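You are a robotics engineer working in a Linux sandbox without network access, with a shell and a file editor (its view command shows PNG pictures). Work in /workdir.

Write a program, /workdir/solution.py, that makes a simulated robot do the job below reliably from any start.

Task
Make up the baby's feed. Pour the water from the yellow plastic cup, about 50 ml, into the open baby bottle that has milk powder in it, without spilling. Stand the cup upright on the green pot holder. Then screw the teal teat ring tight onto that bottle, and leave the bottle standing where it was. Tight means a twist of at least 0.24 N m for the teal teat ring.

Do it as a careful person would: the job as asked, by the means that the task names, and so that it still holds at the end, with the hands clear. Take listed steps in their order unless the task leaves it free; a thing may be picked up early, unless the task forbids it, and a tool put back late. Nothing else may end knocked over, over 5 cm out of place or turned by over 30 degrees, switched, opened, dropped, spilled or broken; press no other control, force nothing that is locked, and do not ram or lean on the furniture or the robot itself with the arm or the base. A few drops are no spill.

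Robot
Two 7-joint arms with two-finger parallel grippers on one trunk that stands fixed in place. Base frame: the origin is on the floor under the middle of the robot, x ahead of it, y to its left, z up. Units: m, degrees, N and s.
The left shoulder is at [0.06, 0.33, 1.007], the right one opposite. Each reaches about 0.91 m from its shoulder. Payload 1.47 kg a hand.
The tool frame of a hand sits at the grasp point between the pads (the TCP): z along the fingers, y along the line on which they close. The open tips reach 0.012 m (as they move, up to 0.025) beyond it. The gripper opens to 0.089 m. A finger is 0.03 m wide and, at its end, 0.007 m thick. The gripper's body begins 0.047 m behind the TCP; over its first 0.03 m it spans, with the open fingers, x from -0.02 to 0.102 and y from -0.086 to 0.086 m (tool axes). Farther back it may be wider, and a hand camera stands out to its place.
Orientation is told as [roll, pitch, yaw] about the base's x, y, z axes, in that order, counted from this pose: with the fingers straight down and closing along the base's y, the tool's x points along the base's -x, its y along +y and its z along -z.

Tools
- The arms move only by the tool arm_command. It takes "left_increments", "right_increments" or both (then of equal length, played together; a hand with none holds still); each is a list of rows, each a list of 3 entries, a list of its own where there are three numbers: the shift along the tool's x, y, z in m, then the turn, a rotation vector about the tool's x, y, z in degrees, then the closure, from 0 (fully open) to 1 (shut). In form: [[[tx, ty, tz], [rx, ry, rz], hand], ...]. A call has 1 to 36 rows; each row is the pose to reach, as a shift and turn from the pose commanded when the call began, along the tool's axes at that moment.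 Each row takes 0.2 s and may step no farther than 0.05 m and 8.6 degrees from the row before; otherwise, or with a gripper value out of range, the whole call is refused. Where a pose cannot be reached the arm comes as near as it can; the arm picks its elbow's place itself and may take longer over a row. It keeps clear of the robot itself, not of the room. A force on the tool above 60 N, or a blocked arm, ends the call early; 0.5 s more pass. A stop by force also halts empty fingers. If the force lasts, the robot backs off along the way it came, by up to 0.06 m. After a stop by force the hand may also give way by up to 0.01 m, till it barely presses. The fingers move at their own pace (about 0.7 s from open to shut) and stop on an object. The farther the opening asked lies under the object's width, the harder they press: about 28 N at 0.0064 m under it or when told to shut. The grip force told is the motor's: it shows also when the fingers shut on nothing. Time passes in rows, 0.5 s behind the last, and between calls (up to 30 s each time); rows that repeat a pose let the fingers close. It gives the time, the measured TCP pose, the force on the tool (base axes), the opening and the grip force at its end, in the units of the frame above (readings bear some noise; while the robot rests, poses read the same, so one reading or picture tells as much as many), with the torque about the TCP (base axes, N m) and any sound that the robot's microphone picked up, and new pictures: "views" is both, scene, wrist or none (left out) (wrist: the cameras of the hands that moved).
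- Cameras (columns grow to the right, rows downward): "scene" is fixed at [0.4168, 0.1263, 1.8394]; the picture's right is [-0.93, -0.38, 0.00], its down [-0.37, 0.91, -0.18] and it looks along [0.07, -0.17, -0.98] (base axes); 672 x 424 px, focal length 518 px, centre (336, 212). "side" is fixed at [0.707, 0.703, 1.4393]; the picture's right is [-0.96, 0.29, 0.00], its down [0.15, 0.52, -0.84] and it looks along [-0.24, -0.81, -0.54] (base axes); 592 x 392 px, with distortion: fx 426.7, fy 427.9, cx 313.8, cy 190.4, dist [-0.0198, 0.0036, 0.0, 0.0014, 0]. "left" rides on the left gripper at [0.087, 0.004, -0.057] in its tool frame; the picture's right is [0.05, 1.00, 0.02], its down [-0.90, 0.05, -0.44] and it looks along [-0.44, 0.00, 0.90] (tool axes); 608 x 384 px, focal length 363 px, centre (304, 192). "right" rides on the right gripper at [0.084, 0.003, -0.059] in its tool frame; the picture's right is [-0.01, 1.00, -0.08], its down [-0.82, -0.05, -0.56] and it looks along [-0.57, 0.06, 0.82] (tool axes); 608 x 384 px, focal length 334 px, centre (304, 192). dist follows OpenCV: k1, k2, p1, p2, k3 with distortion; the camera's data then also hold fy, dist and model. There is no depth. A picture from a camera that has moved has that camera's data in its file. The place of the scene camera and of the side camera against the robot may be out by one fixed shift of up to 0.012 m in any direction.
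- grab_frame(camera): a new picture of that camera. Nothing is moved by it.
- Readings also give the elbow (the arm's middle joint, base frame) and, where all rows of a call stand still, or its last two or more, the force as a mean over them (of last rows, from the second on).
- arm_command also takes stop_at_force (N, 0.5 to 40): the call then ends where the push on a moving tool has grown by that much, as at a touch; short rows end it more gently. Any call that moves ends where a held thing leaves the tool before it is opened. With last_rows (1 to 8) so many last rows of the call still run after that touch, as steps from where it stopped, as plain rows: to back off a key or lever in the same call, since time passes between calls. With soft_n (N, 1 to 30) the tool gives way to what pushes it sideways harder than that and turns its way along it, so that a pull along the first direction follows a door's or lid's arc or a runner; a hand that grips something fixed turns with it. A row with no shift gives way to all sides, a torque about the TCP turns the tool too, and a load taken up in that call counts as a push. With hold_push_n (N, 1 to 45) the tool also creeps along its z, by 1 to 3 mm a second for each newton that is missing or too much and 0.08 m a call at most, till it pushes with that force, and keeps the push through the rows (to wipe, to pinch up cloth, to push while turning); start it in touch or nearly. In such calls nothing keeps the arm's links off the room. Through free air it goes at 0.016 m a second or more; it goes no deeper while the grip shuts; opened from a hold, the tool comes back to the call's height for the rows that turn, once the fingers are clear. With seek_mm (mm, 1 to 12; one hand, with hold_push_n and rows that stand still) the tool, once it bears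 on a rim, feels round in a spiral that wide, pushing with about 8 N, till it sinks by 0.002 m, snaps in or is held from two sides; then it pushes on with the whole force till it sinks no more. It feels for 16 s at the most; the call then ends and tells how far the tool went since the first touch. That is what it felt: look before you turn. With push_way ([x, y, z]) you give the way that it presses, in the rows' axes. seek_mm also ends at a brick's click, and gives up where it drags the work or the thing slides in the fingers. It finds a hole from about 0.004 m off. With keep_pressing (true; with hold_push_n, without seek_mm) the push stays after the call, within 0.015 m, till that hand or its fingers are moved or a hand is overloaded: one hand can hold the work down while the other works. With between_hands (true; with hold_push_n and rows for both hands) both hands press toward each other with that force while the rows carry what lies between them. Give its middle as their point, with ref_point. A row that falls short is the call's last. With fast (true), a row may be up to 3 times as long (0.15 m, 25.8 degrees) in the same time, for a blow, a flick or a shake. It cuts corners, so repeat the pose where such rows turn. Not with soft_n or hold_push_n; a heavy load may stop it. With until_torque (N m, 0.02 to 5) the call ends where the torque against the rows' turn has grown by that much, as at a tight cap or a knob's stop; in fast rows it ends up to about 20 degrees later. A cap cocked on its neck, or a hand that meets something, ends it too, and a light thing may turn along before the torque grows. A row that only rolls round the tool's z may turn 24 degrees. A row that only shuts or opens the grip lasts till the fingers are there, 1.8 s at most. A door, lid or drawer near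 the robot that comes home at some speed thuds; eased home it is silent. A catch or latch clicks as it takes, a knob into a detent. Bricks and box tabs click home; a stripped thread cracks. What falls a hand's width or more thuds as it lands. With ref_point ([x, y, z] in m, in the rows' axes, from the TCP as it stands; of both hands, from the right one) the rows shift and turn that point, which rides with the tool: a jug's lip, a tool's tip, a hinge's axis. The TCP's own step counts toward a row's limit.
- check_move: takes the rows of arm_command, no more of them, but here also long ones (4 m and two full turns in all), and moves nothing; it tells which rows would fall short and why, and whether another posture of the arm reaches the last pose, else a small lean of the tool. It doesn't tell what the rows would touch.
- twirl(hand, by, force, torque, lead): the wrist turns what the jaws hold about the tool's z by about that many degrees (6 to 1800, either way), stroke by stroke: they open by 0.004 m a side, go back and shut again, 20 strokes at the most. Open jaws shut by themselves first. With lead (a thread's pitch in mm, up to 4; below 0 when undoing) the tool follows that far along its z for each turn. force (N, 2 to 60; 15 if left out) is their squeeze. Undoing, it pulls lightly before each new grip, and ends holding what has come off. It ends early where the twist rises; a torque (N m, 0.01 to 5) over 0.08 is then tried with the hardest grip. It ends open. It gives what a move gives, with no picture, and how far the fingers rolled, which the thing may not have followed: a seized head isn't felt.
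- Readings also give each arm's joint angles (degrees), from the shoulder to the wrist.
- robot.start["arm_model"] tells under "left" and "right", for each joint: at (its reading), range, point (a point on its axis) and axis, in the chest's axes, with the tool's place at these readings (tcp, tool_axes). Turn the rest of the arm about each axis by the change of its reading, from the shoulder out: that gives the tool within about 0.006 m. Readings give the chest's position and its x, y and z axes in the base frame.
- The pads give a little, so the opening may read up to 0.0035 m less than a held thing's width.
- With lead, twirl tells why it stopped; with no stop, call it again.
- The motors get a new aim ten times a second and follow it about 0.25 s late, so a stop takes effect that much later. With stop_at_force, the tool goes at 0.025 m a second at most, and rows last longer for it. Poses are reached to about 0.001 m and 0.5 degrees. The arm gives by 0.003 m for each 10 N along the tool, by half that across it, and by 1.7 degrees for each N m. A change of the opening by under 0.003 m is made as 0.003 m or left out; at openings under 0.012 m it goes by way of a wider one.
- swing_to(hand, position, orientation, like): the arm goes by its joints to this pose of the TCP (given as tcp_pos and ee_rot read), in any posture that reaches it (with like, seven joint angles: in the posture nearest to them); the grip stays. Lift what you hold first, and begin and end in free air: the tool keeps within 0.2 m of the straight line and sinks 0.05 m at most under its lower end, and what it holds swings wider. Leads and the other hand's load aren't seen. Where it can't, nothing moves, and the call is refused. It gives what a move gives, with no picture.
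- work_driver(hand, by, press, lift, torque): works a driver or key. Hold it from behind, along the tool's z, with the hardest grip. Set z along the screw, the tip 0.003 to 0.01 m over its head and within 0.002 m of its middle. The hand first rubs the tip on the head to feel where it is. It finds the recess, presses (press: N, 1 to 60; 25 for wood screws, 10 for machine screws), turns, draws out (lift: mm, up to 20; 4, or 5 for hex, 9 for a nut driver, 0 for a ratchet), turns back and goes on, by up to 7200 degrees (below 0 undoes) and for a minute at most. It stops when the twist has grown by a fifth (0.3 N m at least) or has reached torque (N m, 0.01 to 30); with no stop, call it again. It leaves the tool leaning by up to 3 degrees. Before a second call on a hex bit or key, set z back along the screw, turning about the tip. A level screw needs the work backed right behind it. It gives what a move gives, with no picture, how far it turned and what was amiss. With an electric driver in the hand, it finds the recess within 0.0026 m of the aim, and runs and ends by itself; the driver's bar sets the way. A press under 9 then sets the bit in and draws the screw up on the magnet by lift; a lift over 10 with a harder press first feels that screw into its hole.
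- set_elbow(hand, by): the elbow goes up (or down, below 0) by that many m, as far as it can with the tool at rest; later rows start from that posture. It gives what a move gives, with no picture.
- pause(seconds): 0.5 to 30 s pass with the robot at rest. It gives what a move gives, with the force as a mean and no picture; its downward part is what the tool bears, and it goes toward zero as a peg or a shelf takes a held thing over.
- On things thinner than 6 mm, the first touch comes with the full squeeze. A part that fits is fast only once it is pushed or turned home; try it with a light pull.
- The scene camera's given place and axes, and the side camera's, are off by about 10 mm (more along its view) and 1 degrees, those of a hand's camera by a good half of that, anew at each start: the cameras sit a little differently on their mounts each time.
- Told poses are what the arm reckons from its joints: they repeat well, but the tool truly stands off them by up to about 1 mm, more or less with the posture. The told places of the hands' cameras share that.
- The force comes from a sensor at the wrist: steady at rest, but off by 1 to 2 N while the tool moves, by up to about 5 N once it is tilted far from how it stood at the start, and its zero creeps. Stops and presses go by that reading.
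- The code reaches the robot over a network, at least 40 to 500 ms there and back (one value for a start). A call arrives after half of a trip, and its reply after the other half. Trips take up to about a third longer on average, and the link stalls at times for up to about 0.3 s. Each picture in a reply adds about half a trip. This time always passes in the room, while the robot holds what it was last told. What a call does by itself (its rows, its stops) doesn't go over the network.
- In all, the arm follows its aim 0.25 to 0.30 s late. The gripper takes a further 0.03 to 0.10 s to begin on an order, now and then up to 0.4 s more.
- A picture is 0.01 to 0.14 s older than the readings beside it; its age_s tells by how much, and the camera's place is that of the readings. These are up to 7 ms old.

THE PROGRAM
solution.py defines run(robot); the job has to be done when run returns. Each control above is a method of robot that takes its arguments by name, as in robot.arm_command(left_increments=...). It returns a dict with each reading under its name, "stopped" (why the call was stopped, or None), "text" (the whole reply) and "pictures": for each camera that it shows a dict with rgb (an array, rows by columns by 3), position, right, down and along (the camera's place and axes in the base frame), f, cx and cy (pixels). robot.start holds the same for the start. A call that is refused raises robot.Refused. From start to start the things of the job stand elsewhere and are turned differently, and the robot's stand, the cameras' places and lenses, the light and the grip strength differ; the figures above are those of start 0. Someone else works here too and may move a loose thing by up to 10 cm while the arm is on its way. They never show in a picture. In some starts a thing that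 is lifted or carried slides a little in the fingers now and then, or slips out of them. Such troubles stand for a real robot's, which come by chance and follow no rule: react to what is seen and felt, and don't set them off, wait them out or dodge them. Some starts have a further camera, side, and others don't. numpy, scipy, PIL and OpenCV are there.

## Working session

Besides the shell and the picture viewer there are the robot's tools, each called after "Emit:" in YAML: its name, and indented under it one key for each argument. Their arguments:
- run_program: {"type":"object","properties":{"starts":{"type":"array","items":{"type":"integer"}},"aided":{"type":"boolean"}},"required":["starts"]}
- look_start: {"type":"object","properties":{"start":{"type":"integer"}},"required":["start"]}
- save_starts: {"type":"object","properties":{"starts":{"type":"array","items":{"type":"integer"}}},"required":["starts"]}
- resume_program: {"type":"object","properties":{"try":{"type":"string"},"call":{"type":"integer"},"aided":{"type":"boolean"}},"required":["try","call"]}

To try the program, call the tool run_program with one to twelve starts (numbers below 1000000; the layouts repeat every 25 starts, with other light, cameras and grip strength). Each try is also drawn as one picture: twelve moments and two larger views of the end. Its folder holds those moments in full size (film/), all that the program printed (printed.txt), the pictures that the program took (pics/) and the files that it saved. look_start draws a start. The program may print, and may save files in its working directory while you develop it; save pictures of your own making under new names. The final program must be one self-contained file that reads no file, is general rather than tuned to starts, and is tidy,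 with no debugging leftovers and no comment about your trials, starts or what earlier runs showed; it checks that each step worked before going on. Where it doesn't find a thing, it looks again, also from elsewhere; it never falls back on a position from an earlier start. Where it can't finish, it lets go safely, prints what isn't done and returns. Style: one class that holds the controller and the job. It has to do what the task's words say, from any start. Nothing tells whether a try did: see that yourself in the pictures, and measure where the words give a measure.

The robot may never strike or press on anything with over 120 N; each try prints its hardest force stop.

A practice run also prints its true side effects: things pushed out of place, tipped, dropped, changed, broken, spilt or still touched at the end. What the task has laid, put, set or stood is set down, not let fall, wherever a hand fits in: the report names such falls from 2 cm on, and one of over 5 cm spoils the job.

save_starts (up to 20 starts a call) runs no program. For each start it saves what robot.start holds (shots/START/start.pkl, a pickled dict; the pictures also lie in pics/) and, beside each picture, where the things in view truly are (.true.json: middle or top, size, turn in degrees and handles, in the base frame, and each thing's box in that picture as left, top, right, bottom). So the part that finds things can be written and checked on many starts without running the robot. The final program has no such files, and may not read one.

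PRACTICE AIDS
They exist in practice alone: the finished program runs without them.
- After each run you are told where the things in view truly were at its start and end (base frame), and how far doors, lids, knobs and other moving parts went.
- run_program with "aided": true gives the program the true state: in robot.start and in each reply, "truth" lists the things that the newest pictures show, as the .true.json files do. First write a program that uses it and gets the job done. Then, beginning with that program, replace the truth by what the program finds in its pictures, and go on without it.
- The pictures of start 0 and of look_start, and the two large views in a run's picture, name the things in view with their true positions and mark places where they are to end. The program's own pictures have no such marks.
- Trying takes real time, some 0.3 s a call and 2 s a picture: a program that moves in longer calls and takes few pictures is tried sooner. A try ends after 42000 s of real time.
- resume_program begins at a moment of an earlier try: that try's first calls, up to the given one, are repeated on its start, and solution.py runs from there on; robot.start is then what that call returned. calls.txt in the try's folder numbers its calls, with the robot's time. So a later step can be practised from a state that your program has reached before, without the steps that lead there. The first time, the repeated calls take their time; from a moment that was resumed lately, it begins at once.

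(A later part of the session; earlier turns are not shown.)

```bash
cd /workdir && cat dev/build.sh && wc -l dev/src/*.py && cat dev/src/a_head.py dev/src/b_plan.py
```

```text
cd /workdir; cat dev/src/*.py > solution.py; [ "$1" = final ] || cat dev/recorder.py >> solution.py; python -m py_compile solution.py; wc -l solution.py
  223 dev/src/a_head.py
  294 dev/src/b_plan.py
  420 dev/src/c_vision.py
  113 dev/src/d_motion.py
  460 dev/src/e_job.py
 1510 total
"""Make up a baby's feed: pour the cup into the bottle, stand the cup on the pot holder, screw the teat ring on.

A pose is [x, y, z, heading, roll, dip] in metres and degrees: the fingers point along the heading and `dip`
under the horizon, with the camera on top, and the hand is then rolled about the heading. A path is an array of
poses, a posture is seven joint angles in radians, and a thing's place is the middle of its foot.
"""
import itertools
import warnings
from types import SimpleNamespace

import cv2
import numpy as np
from scipy import ndimage
from scipy.optimize import least_squares
from scipy.spatial.distance import cdist
from scipy.spatial.transform import Rotation

warnings.filterwarnings("ignore", "Gimbal lock")  # any of the equivalent angles will do

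HANDS = ("left", "right")
CAMERAS = HANDS + ("scene",)
OTHER = {"left": "right", "right": "left"}
INWARD = {"left": -1, "right": 1}  # the way round the vertical in which the first joint counts
UP = np.array([0.0, 0.0, 1.0])
FINGERS_DOWN = np.diag([-1.0, 1.0, -1.0])
FINGERS_AHEAD = np.array([[0.0, 0.0, 1.0], [0.0, -1.0, 0.0], [1.0, 0.0, 0.0]])
OPEN = 0.0887
MOST_ROWS, ROW_SECONDS = 36, 0.2
SQUEEZE, TOUCH_FORCE = 0.016, 4.0
CAMERA_ON_HAND = (0.088, 0.0, -0.058)
FINGER_SPHERES = 10
MAST = (-0.06, 0.0)
ELBOW_RANGE, MOST_LEAN_BACK = (28, 178), 75
REACH, REACH_FROM_ABOVE = 0.92, 0.71
PARKED = np.radians([-50, -30, 0, 97, 0, 97, 0])
LIFTS = np.radians([[0, -12, 0, 0, 0, 0, 0], [0, -25, 0, 0, 0, 0, 0]])

# Views of the counter: bearing from the work (inward), reach, height, heading from the bearing (inward), dip.
SURVEY = ((-62, 0.48, 1.27, 0, 48), (-42, 0.58, 1.27, 0, 48), (-28, 0.62, 1.20, 55, 60), (-16, 0.68, 1.27, 0, 52),
          (-10, 0.42, 1.20, 0, 35), (0, 0.63, 1.17, -45, 75), (12, 0.56, 1.25, 0, 52),
          (5, 0.32, 1.25, 140, 90), (-50, 0.27, 1.25, 165, 90))
MAP_X, MAP_Y, MAP_HEIGHT, CELL = (0.0, 1.2), (-0.95, 0.95), 0.23, 0.005
USUAL_COUNTER = 0.85  # only seeds the search for the counter's height

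# Outlines as (radius, height) from the foot up.
OUTLINE = {"cup": ((0.027, 0.0), (0.0365, 0.1)),
           "bottle": ((0.0265, 0.0), (0.0265, 0.092)),
           "ring": ((0.023, 0.0), (0.023, 0.054)),
           "jar": ((0.049, 0.0), (0.049, 0.1))}
PAINTED = {"cup": OUTLINE["cup"], "ring": ((0.0228, 0.0), (0.023, 0.011), (0.0205, 0.0175))}
LIP_INSIDE, LIP_OUTSIDE, LIP_HEIGHT = 0.0155, 0.0187, 0.092
TEAT = ((0.017, 0.018), (0.016, 0.03), (0.008, 0.056))
MAT_HEIGHT = 0.012
# Colours as (least hue, most hue, least saturation, most saturation, least brightness).
COLOUR = {"cup": (20, 62, 0.5, 1, 30), "ring": (145, 205, 0.3, 1, 30), "mat": (85, 145, 0.24, 1, 30),
          "jar": (12, 65, 0.1, 0.32, 120)}
# Marks as (heights at which the colour shows, radius that it fills, radius at which it has ended).
MARK = {"cup": ((0.05, 0.085), 0.03, 0.06), "ring": ((0.008,), 0.02, 0.03), "jar": ((0.025, 0.045), 0.035, 0.06)}
LEAST_FIT = {"cup": 0.35, "ring": 0.6}  # the share of a thing's edge pixels that has to lie on its outline

# Grips as (dip, height over the foot, how far the TCP stays short of the axis), and the openings that go with them.
GRIPS = {"cup": ((20, 0.057, 0.006), (26, 0.059, 0.008)), "ring": ((90, 0.0228, 0.0), (62, 0.0265, -0.004)),
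         "bottle": ((20, 0.048, 0.004), (33, 0.048, 0.005), (55, 0.068, 0.003))}
STEADYING_GRIPS = ((8, 0.052, 0.006), (0, 0.063, 0.005))
APPROACH_OPENING = {"cup": OPEN, "bottle": 0.08, "ring": 0.07}
GRIP_WIDTH = {"cup": 0.067, "bottle": 0.05, "ring": 0.045}
GRIP_RANGE = {"cup": (0.054, 0.074), "bottle": (0.042, 0.057), "ring": (0.04, 0.05)}
WRIST_SEEDS = ((0, 0, 0), (70, 60, -70), (-70, 60, 70), (130, 60, -140), (-130, 60, 140))
HOVER, STAND_OFF, CARRY_HEIGHTS = 0.23, 0.07, (0.04, 0.075, 0.125, 0.22)
RING_LYING = np.radians(115)
RIGHTING_DIPS = ((35, 115), (50, 120), (95, 25), (105, 30), (120, 40))  # to take a lying ring, and to let it go
RING_LOOSE, RING_BAND, BAND_IN_HAND = 0.056, 0.0055, np.array([-0.002, 0.0, 0.01])
EASY_COST, SHIFT_COST, TWIST_COST = 3.0, 4.0, np.array([0, 0, 0.15, 0, 0.04, 0, 0.02])
FLOW_TILT, FULL_TILT, POURING_RATE = 56, 110, 12
LIP_BACK, LIP_OVER = 0.008, 0.004  # where the cup's lip is while the water runs, from the middle of the mouth
RING_HOVER, RING_SEATED, RING_HOME = 0.12, 0.085, 0.079  # heights of the ring's foot over the bottle's
THREAD_LEAD, LEAST_TURN, MOST_TURN = 0.003, 500, 1500
STROKE, STROKE_HEIGHT, TIGHT_TORQUE, LEAST_TORQUE = 70, 0.025, 0.4, 0.3
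ATTEMPTS = 6


def axes_of(poses):
    """Tool axes (as columns) of one pose or of an array of poses."""
    angles = np.asarray(poses, float)[..., 3:]
    turns = Rotation.from_euler("ZXY", angles.reshape(-1, 3), degrees=True).as_matrix()
    return turns.reshape(angles.shape + (3,)) @ FINGERS_AHEAD


def pose_of(position, axes, like=np.zeros(6)):
    """The pose with these tool axes; of its two spellings, the one whose roll is on the same side of 90 as like's."""
    heading, roll, dip = Rotation.from_matrix(axes @ FINGERS_AHEAD.T).as_euler("ZXY", degrees=True)
    if abs(like[4]) > 60 and abs(wrap(heading - like[3])) > 90:
        heading, roll, dip = wrap(np.array([heading + 180, 180 - roll, dip + 180]))
    return np.r_[position, heading, roll, dip]


def along(heading):
    heading = np.radians(heading)
    return np.stack([np.cos(heading), np.sin(heading), 0 * heading], -1)


def distance(first, second):
    """Distance over the counter, without the height."""
    return np.linalg.norm(np.asarray(first)[..., :2] - np.asarray(second)[..., :2], axis=-1)


def shifted(pose, shift):
    return pose + np.r_[shift, 0, 0, 0]


def upright(dip):
    """The upward direction in the frame of a tool that dips by so much."""
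    return axes_of([0, 0, 0, 0, 0, dip])[2]


def load_of(name, foot, pose):
    return SimpleNamespace(name=name, foot=(foot - pose[:3]) @ axes_of(pose), dip=pose[5])


def foot_of(pose, load):
    return pose[:3] + axes_of(pose) @ load.foot


def standing_pose(load, foot, heading):
    """The pose in which a load stands on a place: upright, unless it is held so low that the hand would touch."""
    pose = np.r_[foot, heading, 0, max(load.dip, 38 + 500 * load.foot @ upright(load.dip))]
    return shifted(pose, -axes_of(pose) @ load.foot)


def wrap(degrees):
    return (degrees + 180) % 360 - 180


def disc(radius):
    return cv2.getStructuringElement(cv2.MORPH_ELLIPSE, (2 * radius + 1,) * 2)


def opened(mask, radius):
    return cv2.morphologyEx(mask.astype(np.uint8), cv2.MORPH_OPEN, disc(radius))


class FeedMaker:
    """The controller and the job. A step that did not work raises RuntimeError, and the job takes it up anew."""

    def __init__(self, robot):
        self.robot = robot
        self.readings = robot.start
        self.arms = {hand: self.arm_model(hand) for hand in HANDS}
        self.aim = {hand: self.measured(hand) for hand in HANDS}
        self.opening = dict.fromkeys(HANDS, OPEN)
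        self.mount = {camera: np.zeros(6) for camera in CAMERAS}
        self.casts = {camera: [] for camera in CAMERAS}
        self.top = USUAL_COUNTER
        self.place = {}
        self.distances = self.from_edge = None
        self.held = {}  # for each hand that carries a thing: its name, its foot in the tool frame, its upright dip
        self.astride = {}  # for each hand whose fingers stand round a thing at rest: its name
        self.surveys = 0
        self.home, self.bottle_shifted, self.bottle_turn = None, False, 0.0
        self.ring_axis, self.ring_turn = UP, 0.0
        self.poured = self.cup_stood = self.capped = self.tight = False
        self.random = np.random.default_rng(0)

    # ---------------------------------------------------------------- kinematics

    def arm_model(self, hand):
        start = self.robot.start
        model, chest, origin = start["arm_model"][hand], np.array(start["chest axes"]), start["chest position"]
        axes = np.array(model["axis"]) @ chest
        axes /= np.linalg.norm(axes, axis=1, keepdims=True)
        return {"at": np.radians(model["at"]), "range": np.radians(model["range"]).T, "axes": axes,
                "points": np.array(model["point"]) @ chest + origin, "tcp": np.array(model["tcp"]) @ chest + origin,
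                "tool": (np.array(model["tool_axes"]) @ chest).T, "skew": [np.cross(np.eye(3), a) for a in axes]}

    def measured(self, hand, like=np.zeros(6)):
        turn = Rotation.from_euler("xyz", self.readings[hand + "_ee_rot"], degrees=True).as_matrix()
        return pose_of(self.readings[hand + "_tcp_pos"], turn @ FINGERS_DOWN, like)

    def posture(self, hand):
        return np.radians(self.readings[hand + "_joint angles"])

    def width(self, hand):
        return self.readings[hand + "_grip_width"]

    def holder(self, name):
        return next((hand for hand, load in self.held.items() if load.name == name), None)

    def shoulder(self, hand):
        return self.arms[hand]["points"][0]

    def polar(self, hand, points):
        """Bearing and level distance of points from the shoulder."""
        offset = np.asarray(points)[..., :2] - self.shoulder(hand)[:2]
        return np.degrees(np.arctan2(offset[..., 1], offset[..., 0])), np.linalg.norm(offset, axis=-1)

    def forward(self, hand, postures):
        """TCPs, tool axes, joint points and joint axes for a batch of postures."""
        arm = self.arms[hand]
        angles = np.atleast_2d(postures - arm["at"])[..., None, None]
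        turn, shift = np.tile(np.eye(3), (len(angles), 1, 1)), 0
        points, axes = [], []
        for joint, (point, axis, skew) in enumerate(zip(arm["points"], arm["axes"], arm["skew"])):
            points.append(turn @ point + shift)
            axes.append(turn @ axis)
            angle = angles[:, joint]
            turn = turn @ (np.eye(3) + np.sin(angle) * skew + (1 - np.cos(angle)) * (skew @ skew))
            shift = points[-1] - turn @ point
        return turn @ arm["tcp"] + shift, turn @ arm["tool"], np.stack(points, 1), np.stack(axes, 1)

    def inverse(self, hand, postures, poses, rounds):
        """Move postures to poses by least joint motion, as the arm itself does. Also gives what is still missing."""
        postures, wanted = np.atleast_2d(postures), axes_of(poses)
        for _ in range(rounds):
            tcp, tool, points, axes = self.forward(hand, postures)
            turn = Rotation.from_matrix(wanted @ tool.transpose(0, 2, 1)).as_rotvec()
            error = np.hstack([poses[..., :3] - tcp, 0.3 * turn])
            jacobian = np.concatenate([np.cross(axes, tcp[:, None] - points), 0.3 * axes], 2)
            square = jacobian.transpose(0, 2, 1) @ jacobian + 1e-5 * np.eye(6)
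            step = (jacobian @ np.linalg.solve(square, error[..., None]))[..., 0]
            step /= np.maximum(1, np.abs(step).max(1, keepdims=True) / 0.3)
            postures = np.clip(postures + step, *self.arms[hand]["range"])
        return postures, np.linalg.norm(error, axis=1)

    # ---------------------------------------------------------------- clearance

    @staticmethod
    def gripper_spheres(opening):
        """Rows of (x, y, z, radius) in the tool frame; the first FINGER_SPHERES are the fingers."""
        half = opening / 2
        paired = [(x, half + 0.005, z, 0.007) for x in (-0.009, 0.009) for z in (0.012, -0.006)]
        paired += [(0, half + 0.009, -0.03, 0.017), (0, 0.6 * half + 0.04, -0.066, 0.021), (0, 0.028, -0.069, 0.023),
                   (0, 0.022, -0.1, 0.032), (0, 0.012, -0.14, 0.04), (0, 0.048, -0.165, 0.015)]
        single = [(0, 0, -0.069, 0.023), (-0.038, 0, -0.092, 0.018), (-0.038, 0, -0.108, 0.018),
                  (0.092, 0, -0.078, 0.02), (0.062, 0, -0.104, 0.014),
                  (0, 0, -0.19, 0.044), (0, 0, -0.23, 0.044), (0, 0, -0.27, 0.046)]
        return np.array([(x, side * y, z, radius) for x, y, z, radius in paired for side in (1, -1)] + single)

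    def body(self, hand, postures, opening, load=None):
        """Centres (for each posture) and radii of spheres that cover a gripper, its load and its arm."""
        tcp, tool, points, axes = self.forward(hand, postures)
        riding = self.gripper_spheres(opening)
        if load:
            (low, _), (high, height) = OUTLINE[load.name]
            skin = self.circles([(low, 0), (high, height / 2), (high, height)], load.foot, upright(load.dip), 8)
            riding = np.vstack([riding, np.pad(np.vstack([skin, load.foot]), ((0, 0), (0, 1)), constant_values=0.003)])
        shoulder, upper, elbow, wrist = (points[:, joint] for joint in (0, 2, 3, 4))
        forearm = axes[:, 4] * np.sign(np.sum(axes[:, 4] * (wrist - elbow), 1, keepdims=True))
        links = [(wrist, 0.048), (wrist + 0.06 * axes[:, 5], 0.048), (wrist + 0.04 * axes[:, 5] - 0.09 * forearm, 0.05),
                 (wrist - 0.17 * forearm, 0.055), (wrist - 0.25 * forearm, 0.06), (wrist - 0.33 * forearm, 0.07),
                 (elbow, 0.1), ((shoulder + upper) / 2, 0.085), (shoulder, 0.1)]
        centres = np.concatenate([tcp[:, None] + riding[:, :3] @ tool.transpose(0, 2, 1),
                                  np.stack([centre for centre, _ in links], 1)], 1)
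        return centres, np.r_[riding[:, 3], [radius for _, radius in links]]

    @staticmethod
    def outside_cylinder(points, foot, radius, height):
        out, over = distance(points, foot) - radius, points[..., 2] - foot[2] - height
        return np.where((out > 0) & (over > 0), np.hypot(out, over), np.maximum(out, over))

    def room(self, points, ignore=()):
        """Distance of points from everything that stands on the counter."""
        index = (points - [MAP_X[0], MAP_Y[0], self.top + 0.005]) / [CELL, CELL, 0.01]
        gap = ndimage.map_coordinates(self.distances, np.moveaxis(index[..., [2, 0, 1]], -1, 0), order=1, mode="nearest")
        for name in (OUTLINE.keys() & self.place.keys()) - set(ignore):
            radius, height = OUTLINE[name][1]
            if name == "bottle" and self.tight:
                height = RING_SEATED + OUTLINE["ring"][1][1]
            gap = np.minimum(gap, self.outside_cylinder(points, self.place[name], radius, height))
        return gap

    def clearance(self, hand, postures, opening, ignore=(), load=None, partner=None):
        """Least gap between an arm and its surroundings; the counter, which is known best, counts threefold."""
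        centres, radii = self.body(hand, postures, opening, load)
        centres, radii = centres[:, :-2], radii[:-2]
        gap = self.room(centres, (*ignore, load.name) if load else ignore)
        gap = np.minimum(gap, distance(centres, MAST) - 0.04)
        for side in HANDS:
            gap = np.minimum(gap, self.outside_cylinder(centres, self.shoulder(side), 0.11, 0.07))
        other = OTHER[hand]
        others, sizes = partner or self.body(other, self.posture(other), self.width(other), self.held.get(other))
        between = cdist(centres.reshape(-1, 3), others[0, FINGER_SPHERES:]) - sizes[FINGER_SPHERES:]
        gap = np.minimum(gap, between.min(1).reshape(gap.shape))
        heights = centres[..., 2] - radii - self.top
        heights[:, :FINGER_SPHERES] += 0.006
        return np.minimum(gap - radii, 3 * heights).min(1)

    # ---------------------------------------------------------------- planning

    def trace(self, hand, postures, paths, opening, **surroundings):
        """Follow a batch of paths in thought. Gives the last postures, and costs: infinite where a path can't be run."""
        paths = np.asarray(paths)
        postures = np.array(np.broadcast_to(postures, (len(paths), 7)))
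        low, high = self.arms[hand]["range"].copy()
        low[1], low[3], high[3] = np.radians([-MOST_LEAN_BACK, *ELBOW_RANGE])
        steps = [paths[:, 0]]
        for leg in range(1, paths.shape[1]):
            change = paths[:, leg] - paths[:, leg - 1]
            count = int(np.ceil(max(np.linalg.norm(change[:, :3], axis=1).max() / 0.03, np.abs(change[:, 3:]).max() / 12)))
            steps += [paths[:, leg - 1] + change * step / count for step in range(1, count + 1)]
        costs = np.zeros(len(paths))
        for poses in steps:
            alive = np.flatnonzero(np.isfinite(costs))
            if not alive.size:
                break
            reached, missing = self.inverse(hand, postures[alive], poses[alive], 3)
            stride = np.degrees(np.abs(reached - postures[alive]).max(1))
            margin = np.degrees(np.minimum(reached - low, high - reached).min(1))
            gap = self.clearance(hand, reached, opening, **surroundings)
            cost = (np.maximum([2 - gap / 0.015, 1.2 - margin / 20, stride / 20 - 1], 0) ** 2).sum(0)
            cost[(missing > 0.002) | (gap < 0.004) | (margin < 3) | (stride > 45)] = np.inf
            postures[alive], costs[alive] = reached, np.maximum(costs[alive], cost)
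        return postures, costs

    def trace_carry(self, hand, posture, paths, load, partner=None):
        """As trace, with a load that counts once the first, upright leg is over."""
        paths, opening = np.array(paths), GRIP_WIDTH[load.name]
        touching = [load.name, "bottle"] if load.name == "ring" and self.capped else [load.name]
        postures, lifting = self.trace(hand, posture, paths[:, :2], opening, ignore=touching, partner=partner)
        postures, costs = self.trace(hand, postures, paths[:, 1:], opening, load=load, partner=partner)
        return postures, costs + lifting / 4

    def ranked(self, costs, **columns):
        """The ways that can be run, best first. A little chance keeps a second attempt from repeating the first."""
        costs = costs + self.random.uniform(0, 0.05, len(costs))
        return [SimpleNamespace(cost=costs[index], **{name: column[index] for name, column in columns.items()})
                for index in np.argsort(costs) if np.isfinite(costs[index])]

    @staticmethod
    def best(ways, sequel, tries):
        """Of the first ways, the one that is cheapest together with the best of its sequel(way), as a list."""
        chosen = []
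        for way in ways[:tries]:
            if chosen and chosen[0].cost < way.cost + 1:
                break
            rest = sequel(way)
            if rest and (not chosen or way.cost + rest[0].cost < chosen[0].cost):
                way.cost += rest[0].cost
                chosen = [way]
        return chosen

    def retreat(self, hand, pose):
        """The path from a grasp back along the fingers and then up into free air."""
        back = shifted(pose, -STAND_OFF * axes_of(pose)[:, 2])
        bearing, reach = self.polar(hand, back)
        pull_in = max(0, reach - np.interp(pose[5], (30, 90), (0.8, 0.56)))
        return np.array([pose, back, shifted(back, max(0, self.top + HOVER - back[2]) * UP - pull_in * along(bearing))])

    def carry_path(self, hand, start, end, load, height):
        """Up till the load's foot is at a height over the counter, round the shoulder, and to over the end."""
        first, last = (shifted(pose, (self.top + height - foot_of(pose, load)[2]) * UP) for pose in (start, end))
        bearings, reaches = self.polar(hand, [first, last])
        middle = (first + last) / 2
        middle[:2] = (self.shoulder(hand) + reaches.mean() * along(bearings.mean()))[:2]
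        return np.array([start, first, middle, last])

    def headings(self, hand, foot, dip):
        return self.polar(hand, foot)[0] + (np.arange(-165, 166, 15) if dip > 60 else np.arange(-105, 106, 15))

    def grasp_poses(self, hand, name, grips):
        """Poses in which a standing thing can be gripped, each with the load that it then is."""
        foot = self.place[name]
        for dip, height, short in grips:
            for heading in self.headings(hand, foot, dip):
                pose = np.r_[foot + height * UP - short * along(heading), heading, 0, dip]
                yield pose, load_of(name, foot, pose)

    def righting_poses(self, hand):
        """Poses across a lying ring, each with the load at a dip that tips the ring far enough to settle upright."""
        axis, radius = self.ring_axis, OUTLINE["ring"][0][0]
        band = self.place["ring"] + RING_BAND * axis
        bearing = self.polar(hand, band)[0]
        tilt, azimuth = np.degrees([np.arccos(axis[2]), np.arctan2(axis[1], axis[0])])
        for dip, farthest in RIGHTING_DIPS:
            last = np.clip(farthest, dip - tilt, dip + tilt)
            lean = np.radians(tilt - abs(last - dip))
            pose = np.r_[band, bearing + wrap(azimuth + 180 * (dip < 90) - bearing), 0, dip]
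            foot = BAND_IN_HAND - upright(last) * (radius * np.sin(lean) + RING_BAND * np.cos(lean))
            yield shifted(pose, -axes_of(pose) @ BAND_IN_HAND), SimpleNamespace(name="ring", foot=foot, dip=last)

    def ways_to_grasp(self, hand, name, grips, partner=None):
        paths, seeds, loads = [], [], []
        lying = name == "ring" and self.ring_axis is not UP
        for pose, load in self.righting_poses(hand) if lying else self.grasp_poses(hand, name, grips):
            bearing = self.polar(hand, pose[:3] - 0.25 * axes_of(pose)[:, 2])[0]
            for wrist in [(0, 90, INWARD[hand] * (bearing - pose[3]))] if lying or pose[5] > 60 else WRIST_SEEDS:
                paths.append(self.retreat(hand, pose))
                seeds.append(np.radians([INWARD[hand] * bearing, 20, 0, 90, *wrist]))
                loads.append(load)
        paths = np.array(paths)
        postures, _ = self.inverse(hand, np.array(seeds), paths[:, 0], 25)
        distinct = np.unique(np.c_[paths[:, 0], np.round(postures[:, 4] / 1.5)], axis=0, return_index=True)[1]
        paths, postures = paths[distinct], postures[distinct]
        entries, costs = self.trace(hand, postures, paths, APPROACH_OPENING[name], ignore=[name], partner=partner)
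        costs += entries ** 2 @ TWIST_COST + np.abs(paths[:, 0, 5] - grips[0][0]) / 100
        return self.ranked(costs, hand=[hand] * len(paths), path=paths[:, ::-1], entry=entries, posture=postures,
                           load=[loads[index] for index in distinct])

    def ways_to_stand(self, hand, pose, posture, load, foot):
        """Ways to carry a load to a place and leave it there; the bottle if possible turned as it was at first."""
        unturned = pose[3] - self.bottle_turn
        options = list(itertools.product([unturned, *self.headings(hand, foot, load.dip)], CARRY_HEIGHTS))
        ends = [standing_pose(load, foot, heading) for heading, _ in options]
        paths = [self.carry_path(hand, pose, end, load, height) for end, (_, height) in zip(ends, options)]
        postures, costs = self.trace_carry(hand, posture, paths, load)
        leaving = [np.vstack([path[-1], self.retreat(hand, end)]) for path, end in zip(paths, ends)]
        postures, parting = self.trace(hand, postures, leaving, APPROACH_OPENING[load.name], ignore=[load.name])
        headings, heights = np.transpose(options)
        costs += parting + postures ** 2 @ TWIST_COST / 2 + 5 * heights + np.abs(headings - pose[3]) / 400
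        if load.name == "bottle":
            costs += np.minimum(3 + 5 * self.tight, ((headings - unturned) / 15) ** 2)
        return self.ranked(costs, path=paths)

    def pouring_pose(self, load, heading, side, height, tilt):
        """The cup starts upright beside the bottle, at a height, and its lip sinks over the mouth as it tilts."""
        radius, tall = OUTLINE["cup"][1]
        lip = load.foot + tall * upright(load.dip) + [0, side * radius, 0]
        over = np.interp(tilt, (0, 40, FLOW_TILT, 66, 80),
                         (height + tall - LIP_HEIGHT, 0.035, LIP_OVER + 0.008, LIP_OVER + 0.003, LIP_OVER))
        back = np.interp(tilt, (0, 40, FLOW_TILT), (0.06, 0.02, LIP_BACK))
        pose = np.r_[self.place["bottle"] + (LIP_HEIGHT + over) * UP + back * along(heading + side * 90),
                     heading, side * tilt, load.dip]
        return shifted(pose, -axes_of(pose) @ lip)

    def ways_to_pour(self, hand, pose, posture, load):
        options = list(itertools.product(self.headings(hand, self.place["bottle"], load.dip), (1, -1), CARRY_HEIGHTS))
        tilting = [[self.pouring_pose(load, *option, tilt) for tilt in (0, 20, 40, FLOW_TILT, 80, FULL_TILT)]
                   for option in options]
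        paths = [self.carry_path(hand, pose, poses[0], load, option[2]) for poses, option in zip(tilting, options)]
        postures, costs = self.trace_carry(hand, posture, paths, load)
        costs += self.trace(hand, postures, tilting, GRIP_WIDTH["cup"], load=load, ignore=["bottle"])[1]
        costs += [4 * height + abs(heading - pose[3]) / 400 for heading, _, height in options]
        return self.ranked(costs, path=paths, posture=postures, option=options)

    def ways_to_cap(self, hand, pose, posture, load, holder_heading, partner=None):
        """Ways to bring the ring over the held bottle, with room for the strokes and the camera away from the holder."""
        foot = self.place["bottle"]
        bearing = self.polar(hand, foot)[0]
        paths, strokes, costs = [], [], []
        gates = [np.zeros(3)] + [0.1 * along(holder_heading + turn) for turn in range(-90, 91, 45)]
        for offset, gate, height in itertools.product((-10, 0, 10), gates, (0.015, 0.045, RING_HOVER, 0.2)):
            end = standing_pose(load, foot + RING_HOME * UP, bearing + wrap(holder_heading - bearing) + offset)
            over = shifted(end, (RING_HOVER - RING_HOME) * UP)
            path = self.carry_path(hand, pose, shifted(end, gate), load, height)
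            paths.append(np.vstack([path, shifted(path[-1], max(0, RING_HOVER - height) * UP), over]))
            strokes.append([over] + [end + [0, 0, 0, turn, 0, 0] for turn in (0, STROKE / 2, -STROKE / 2)])
            costs.append(10 * height + 3 * np.linalg.norm(gate) + distance(pose, path[-1]))
        postures, carrying = self.trace_carry(hand, posture, paths, load, partner)
        _, turning = self.trace(hand, postures, strokes, RING_LOOSE, ignore=["ring", "bottle"], partner=partner)
        return self.ranked(costs + carrying + turning / 2, path=paths)

    def plan_pouring(self):
        """The best grasp of the cup from which it can be poured and then stood on the pot holder, or None."""
        def pour_and_stand(grasp):
            pours = self.ways_to_pour(grasp.hand, grasp.path[-1], grasp.posture, grasp.load)
            return self.best(pours, lambda pour: self.ways_to_stand(
                grasp.hand, pour.path[-1], pour.posture, grasp.load, self.place["mat"]), 3)

        return self.best_grasp("cup", [self.place["bottle"], self.place["mat"]], pour_and_stand, 8)

    def plan_shift(self, name, foot):
        return self.best_grasp(name, [foot], lambda grasp: self.ways_to_stand(
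            grasp.hand, grasp.path[-1], grasp.posture, grasp.load, foot), 20)

    def best_grasp(self, name, goals, sequel, tries):
        hands = [hand for hand in HANDS if self.polar(hand, [self.place[name], *goals])[1].max() < REACH]
        ways = [way for hand in hands for way in self.best(self.ways_to_grasp(hand, name, GRIPS[name]), sequel, tries)]
        return min(ways, key=lambda way: way.cost, default=None)

    def ways_to_fetch_ring(self, hand, holder_heading, partner=None):
        return self.best(self.ways_to_grasp(hand, "ring", GRIPS["ring"][:1], partner), lambda grasp: self.ways_to_cap(
            hand, grasp.path[-1], grasp.posture, grasp.load, holder_heading, partner), 3)

    def plan_capping(self):
        """The best grasp to steady the bottle while the other hand fetches the ring and screws it on, or None."""
        def fetch_ring(hold):
            holder = self.body(hold.hand, hold.posture, GRIP_WIDTH["bottle"])
            return self.ways_to_fetch_ring(OTHER[hold.hand], hold.path[-1, 3], holder)

        things = [self.place["bottle"], self.place["ring"]]
        hands = [hand for hand in HANDS if self.polar(OTHER[hand], things)[1].max() < REACH_FROM_ABOVE]
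        ways = [way for hand in hands
                for way in self.best(self.ways_to_grasp(hand, "bottle", STEADYING_GRIPS), fetch_ring, 4)]
        return min(ways, key=lambda way: way.cost, default=None)

    def free_spots(self, name):
        """Places on the bare counter with room for a thing, first those that are roomy, near it and handy."""
        spots = self.grid(CELL, self.top)[::4, ::4][self.from_edge[::4, ::4] > 0.06]
        room = self.room(spots, [name])
        near, far = np.sort([self.polar(hand, spots)[1] for hand in HANDS], 0)
        costs = (distance(spots, self.place[name]) - 4 * np.minimum(room, 0.11)
                 + 3 * np.maximum([near - 0.6, far - 0.72, 0.55 - far], 0).sum(0))
        costs[room < 0.055] = np.inf
        while np.isfinite(costs.min()):
            spot = spots[costs.argmin()]
            yield spot
            costs[distance(spots, spot) < 0.06] = np.inf

    def cost_if(self, plan, **places):
        """What a plan would cost if things stood at these places."""
        actual, self.place = self.place, {**self.place, **places}
        way = plan()
        self.place = actual
        return way.cost if way else np.inf

    def handier_spot(self, name, cost_at, cost_now):
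        """A spot to which it pays to shift a thing, by cost_at(spot), or None."""
        chosen, lowest = None, cost_now - SHIFT_COST
        for spot in itertools.islice(self.free_spots(name), 8):
            if lowest < EASY_COST:
                break
            cost = cost_at(spot)
            if cost < lowest:
                cost += self.cost_if(lambda: self.plan_shift(name, spot)) / 2
            if cost < lowest:
                chosen, lowest = spot, cost - 1
        return chosen
```

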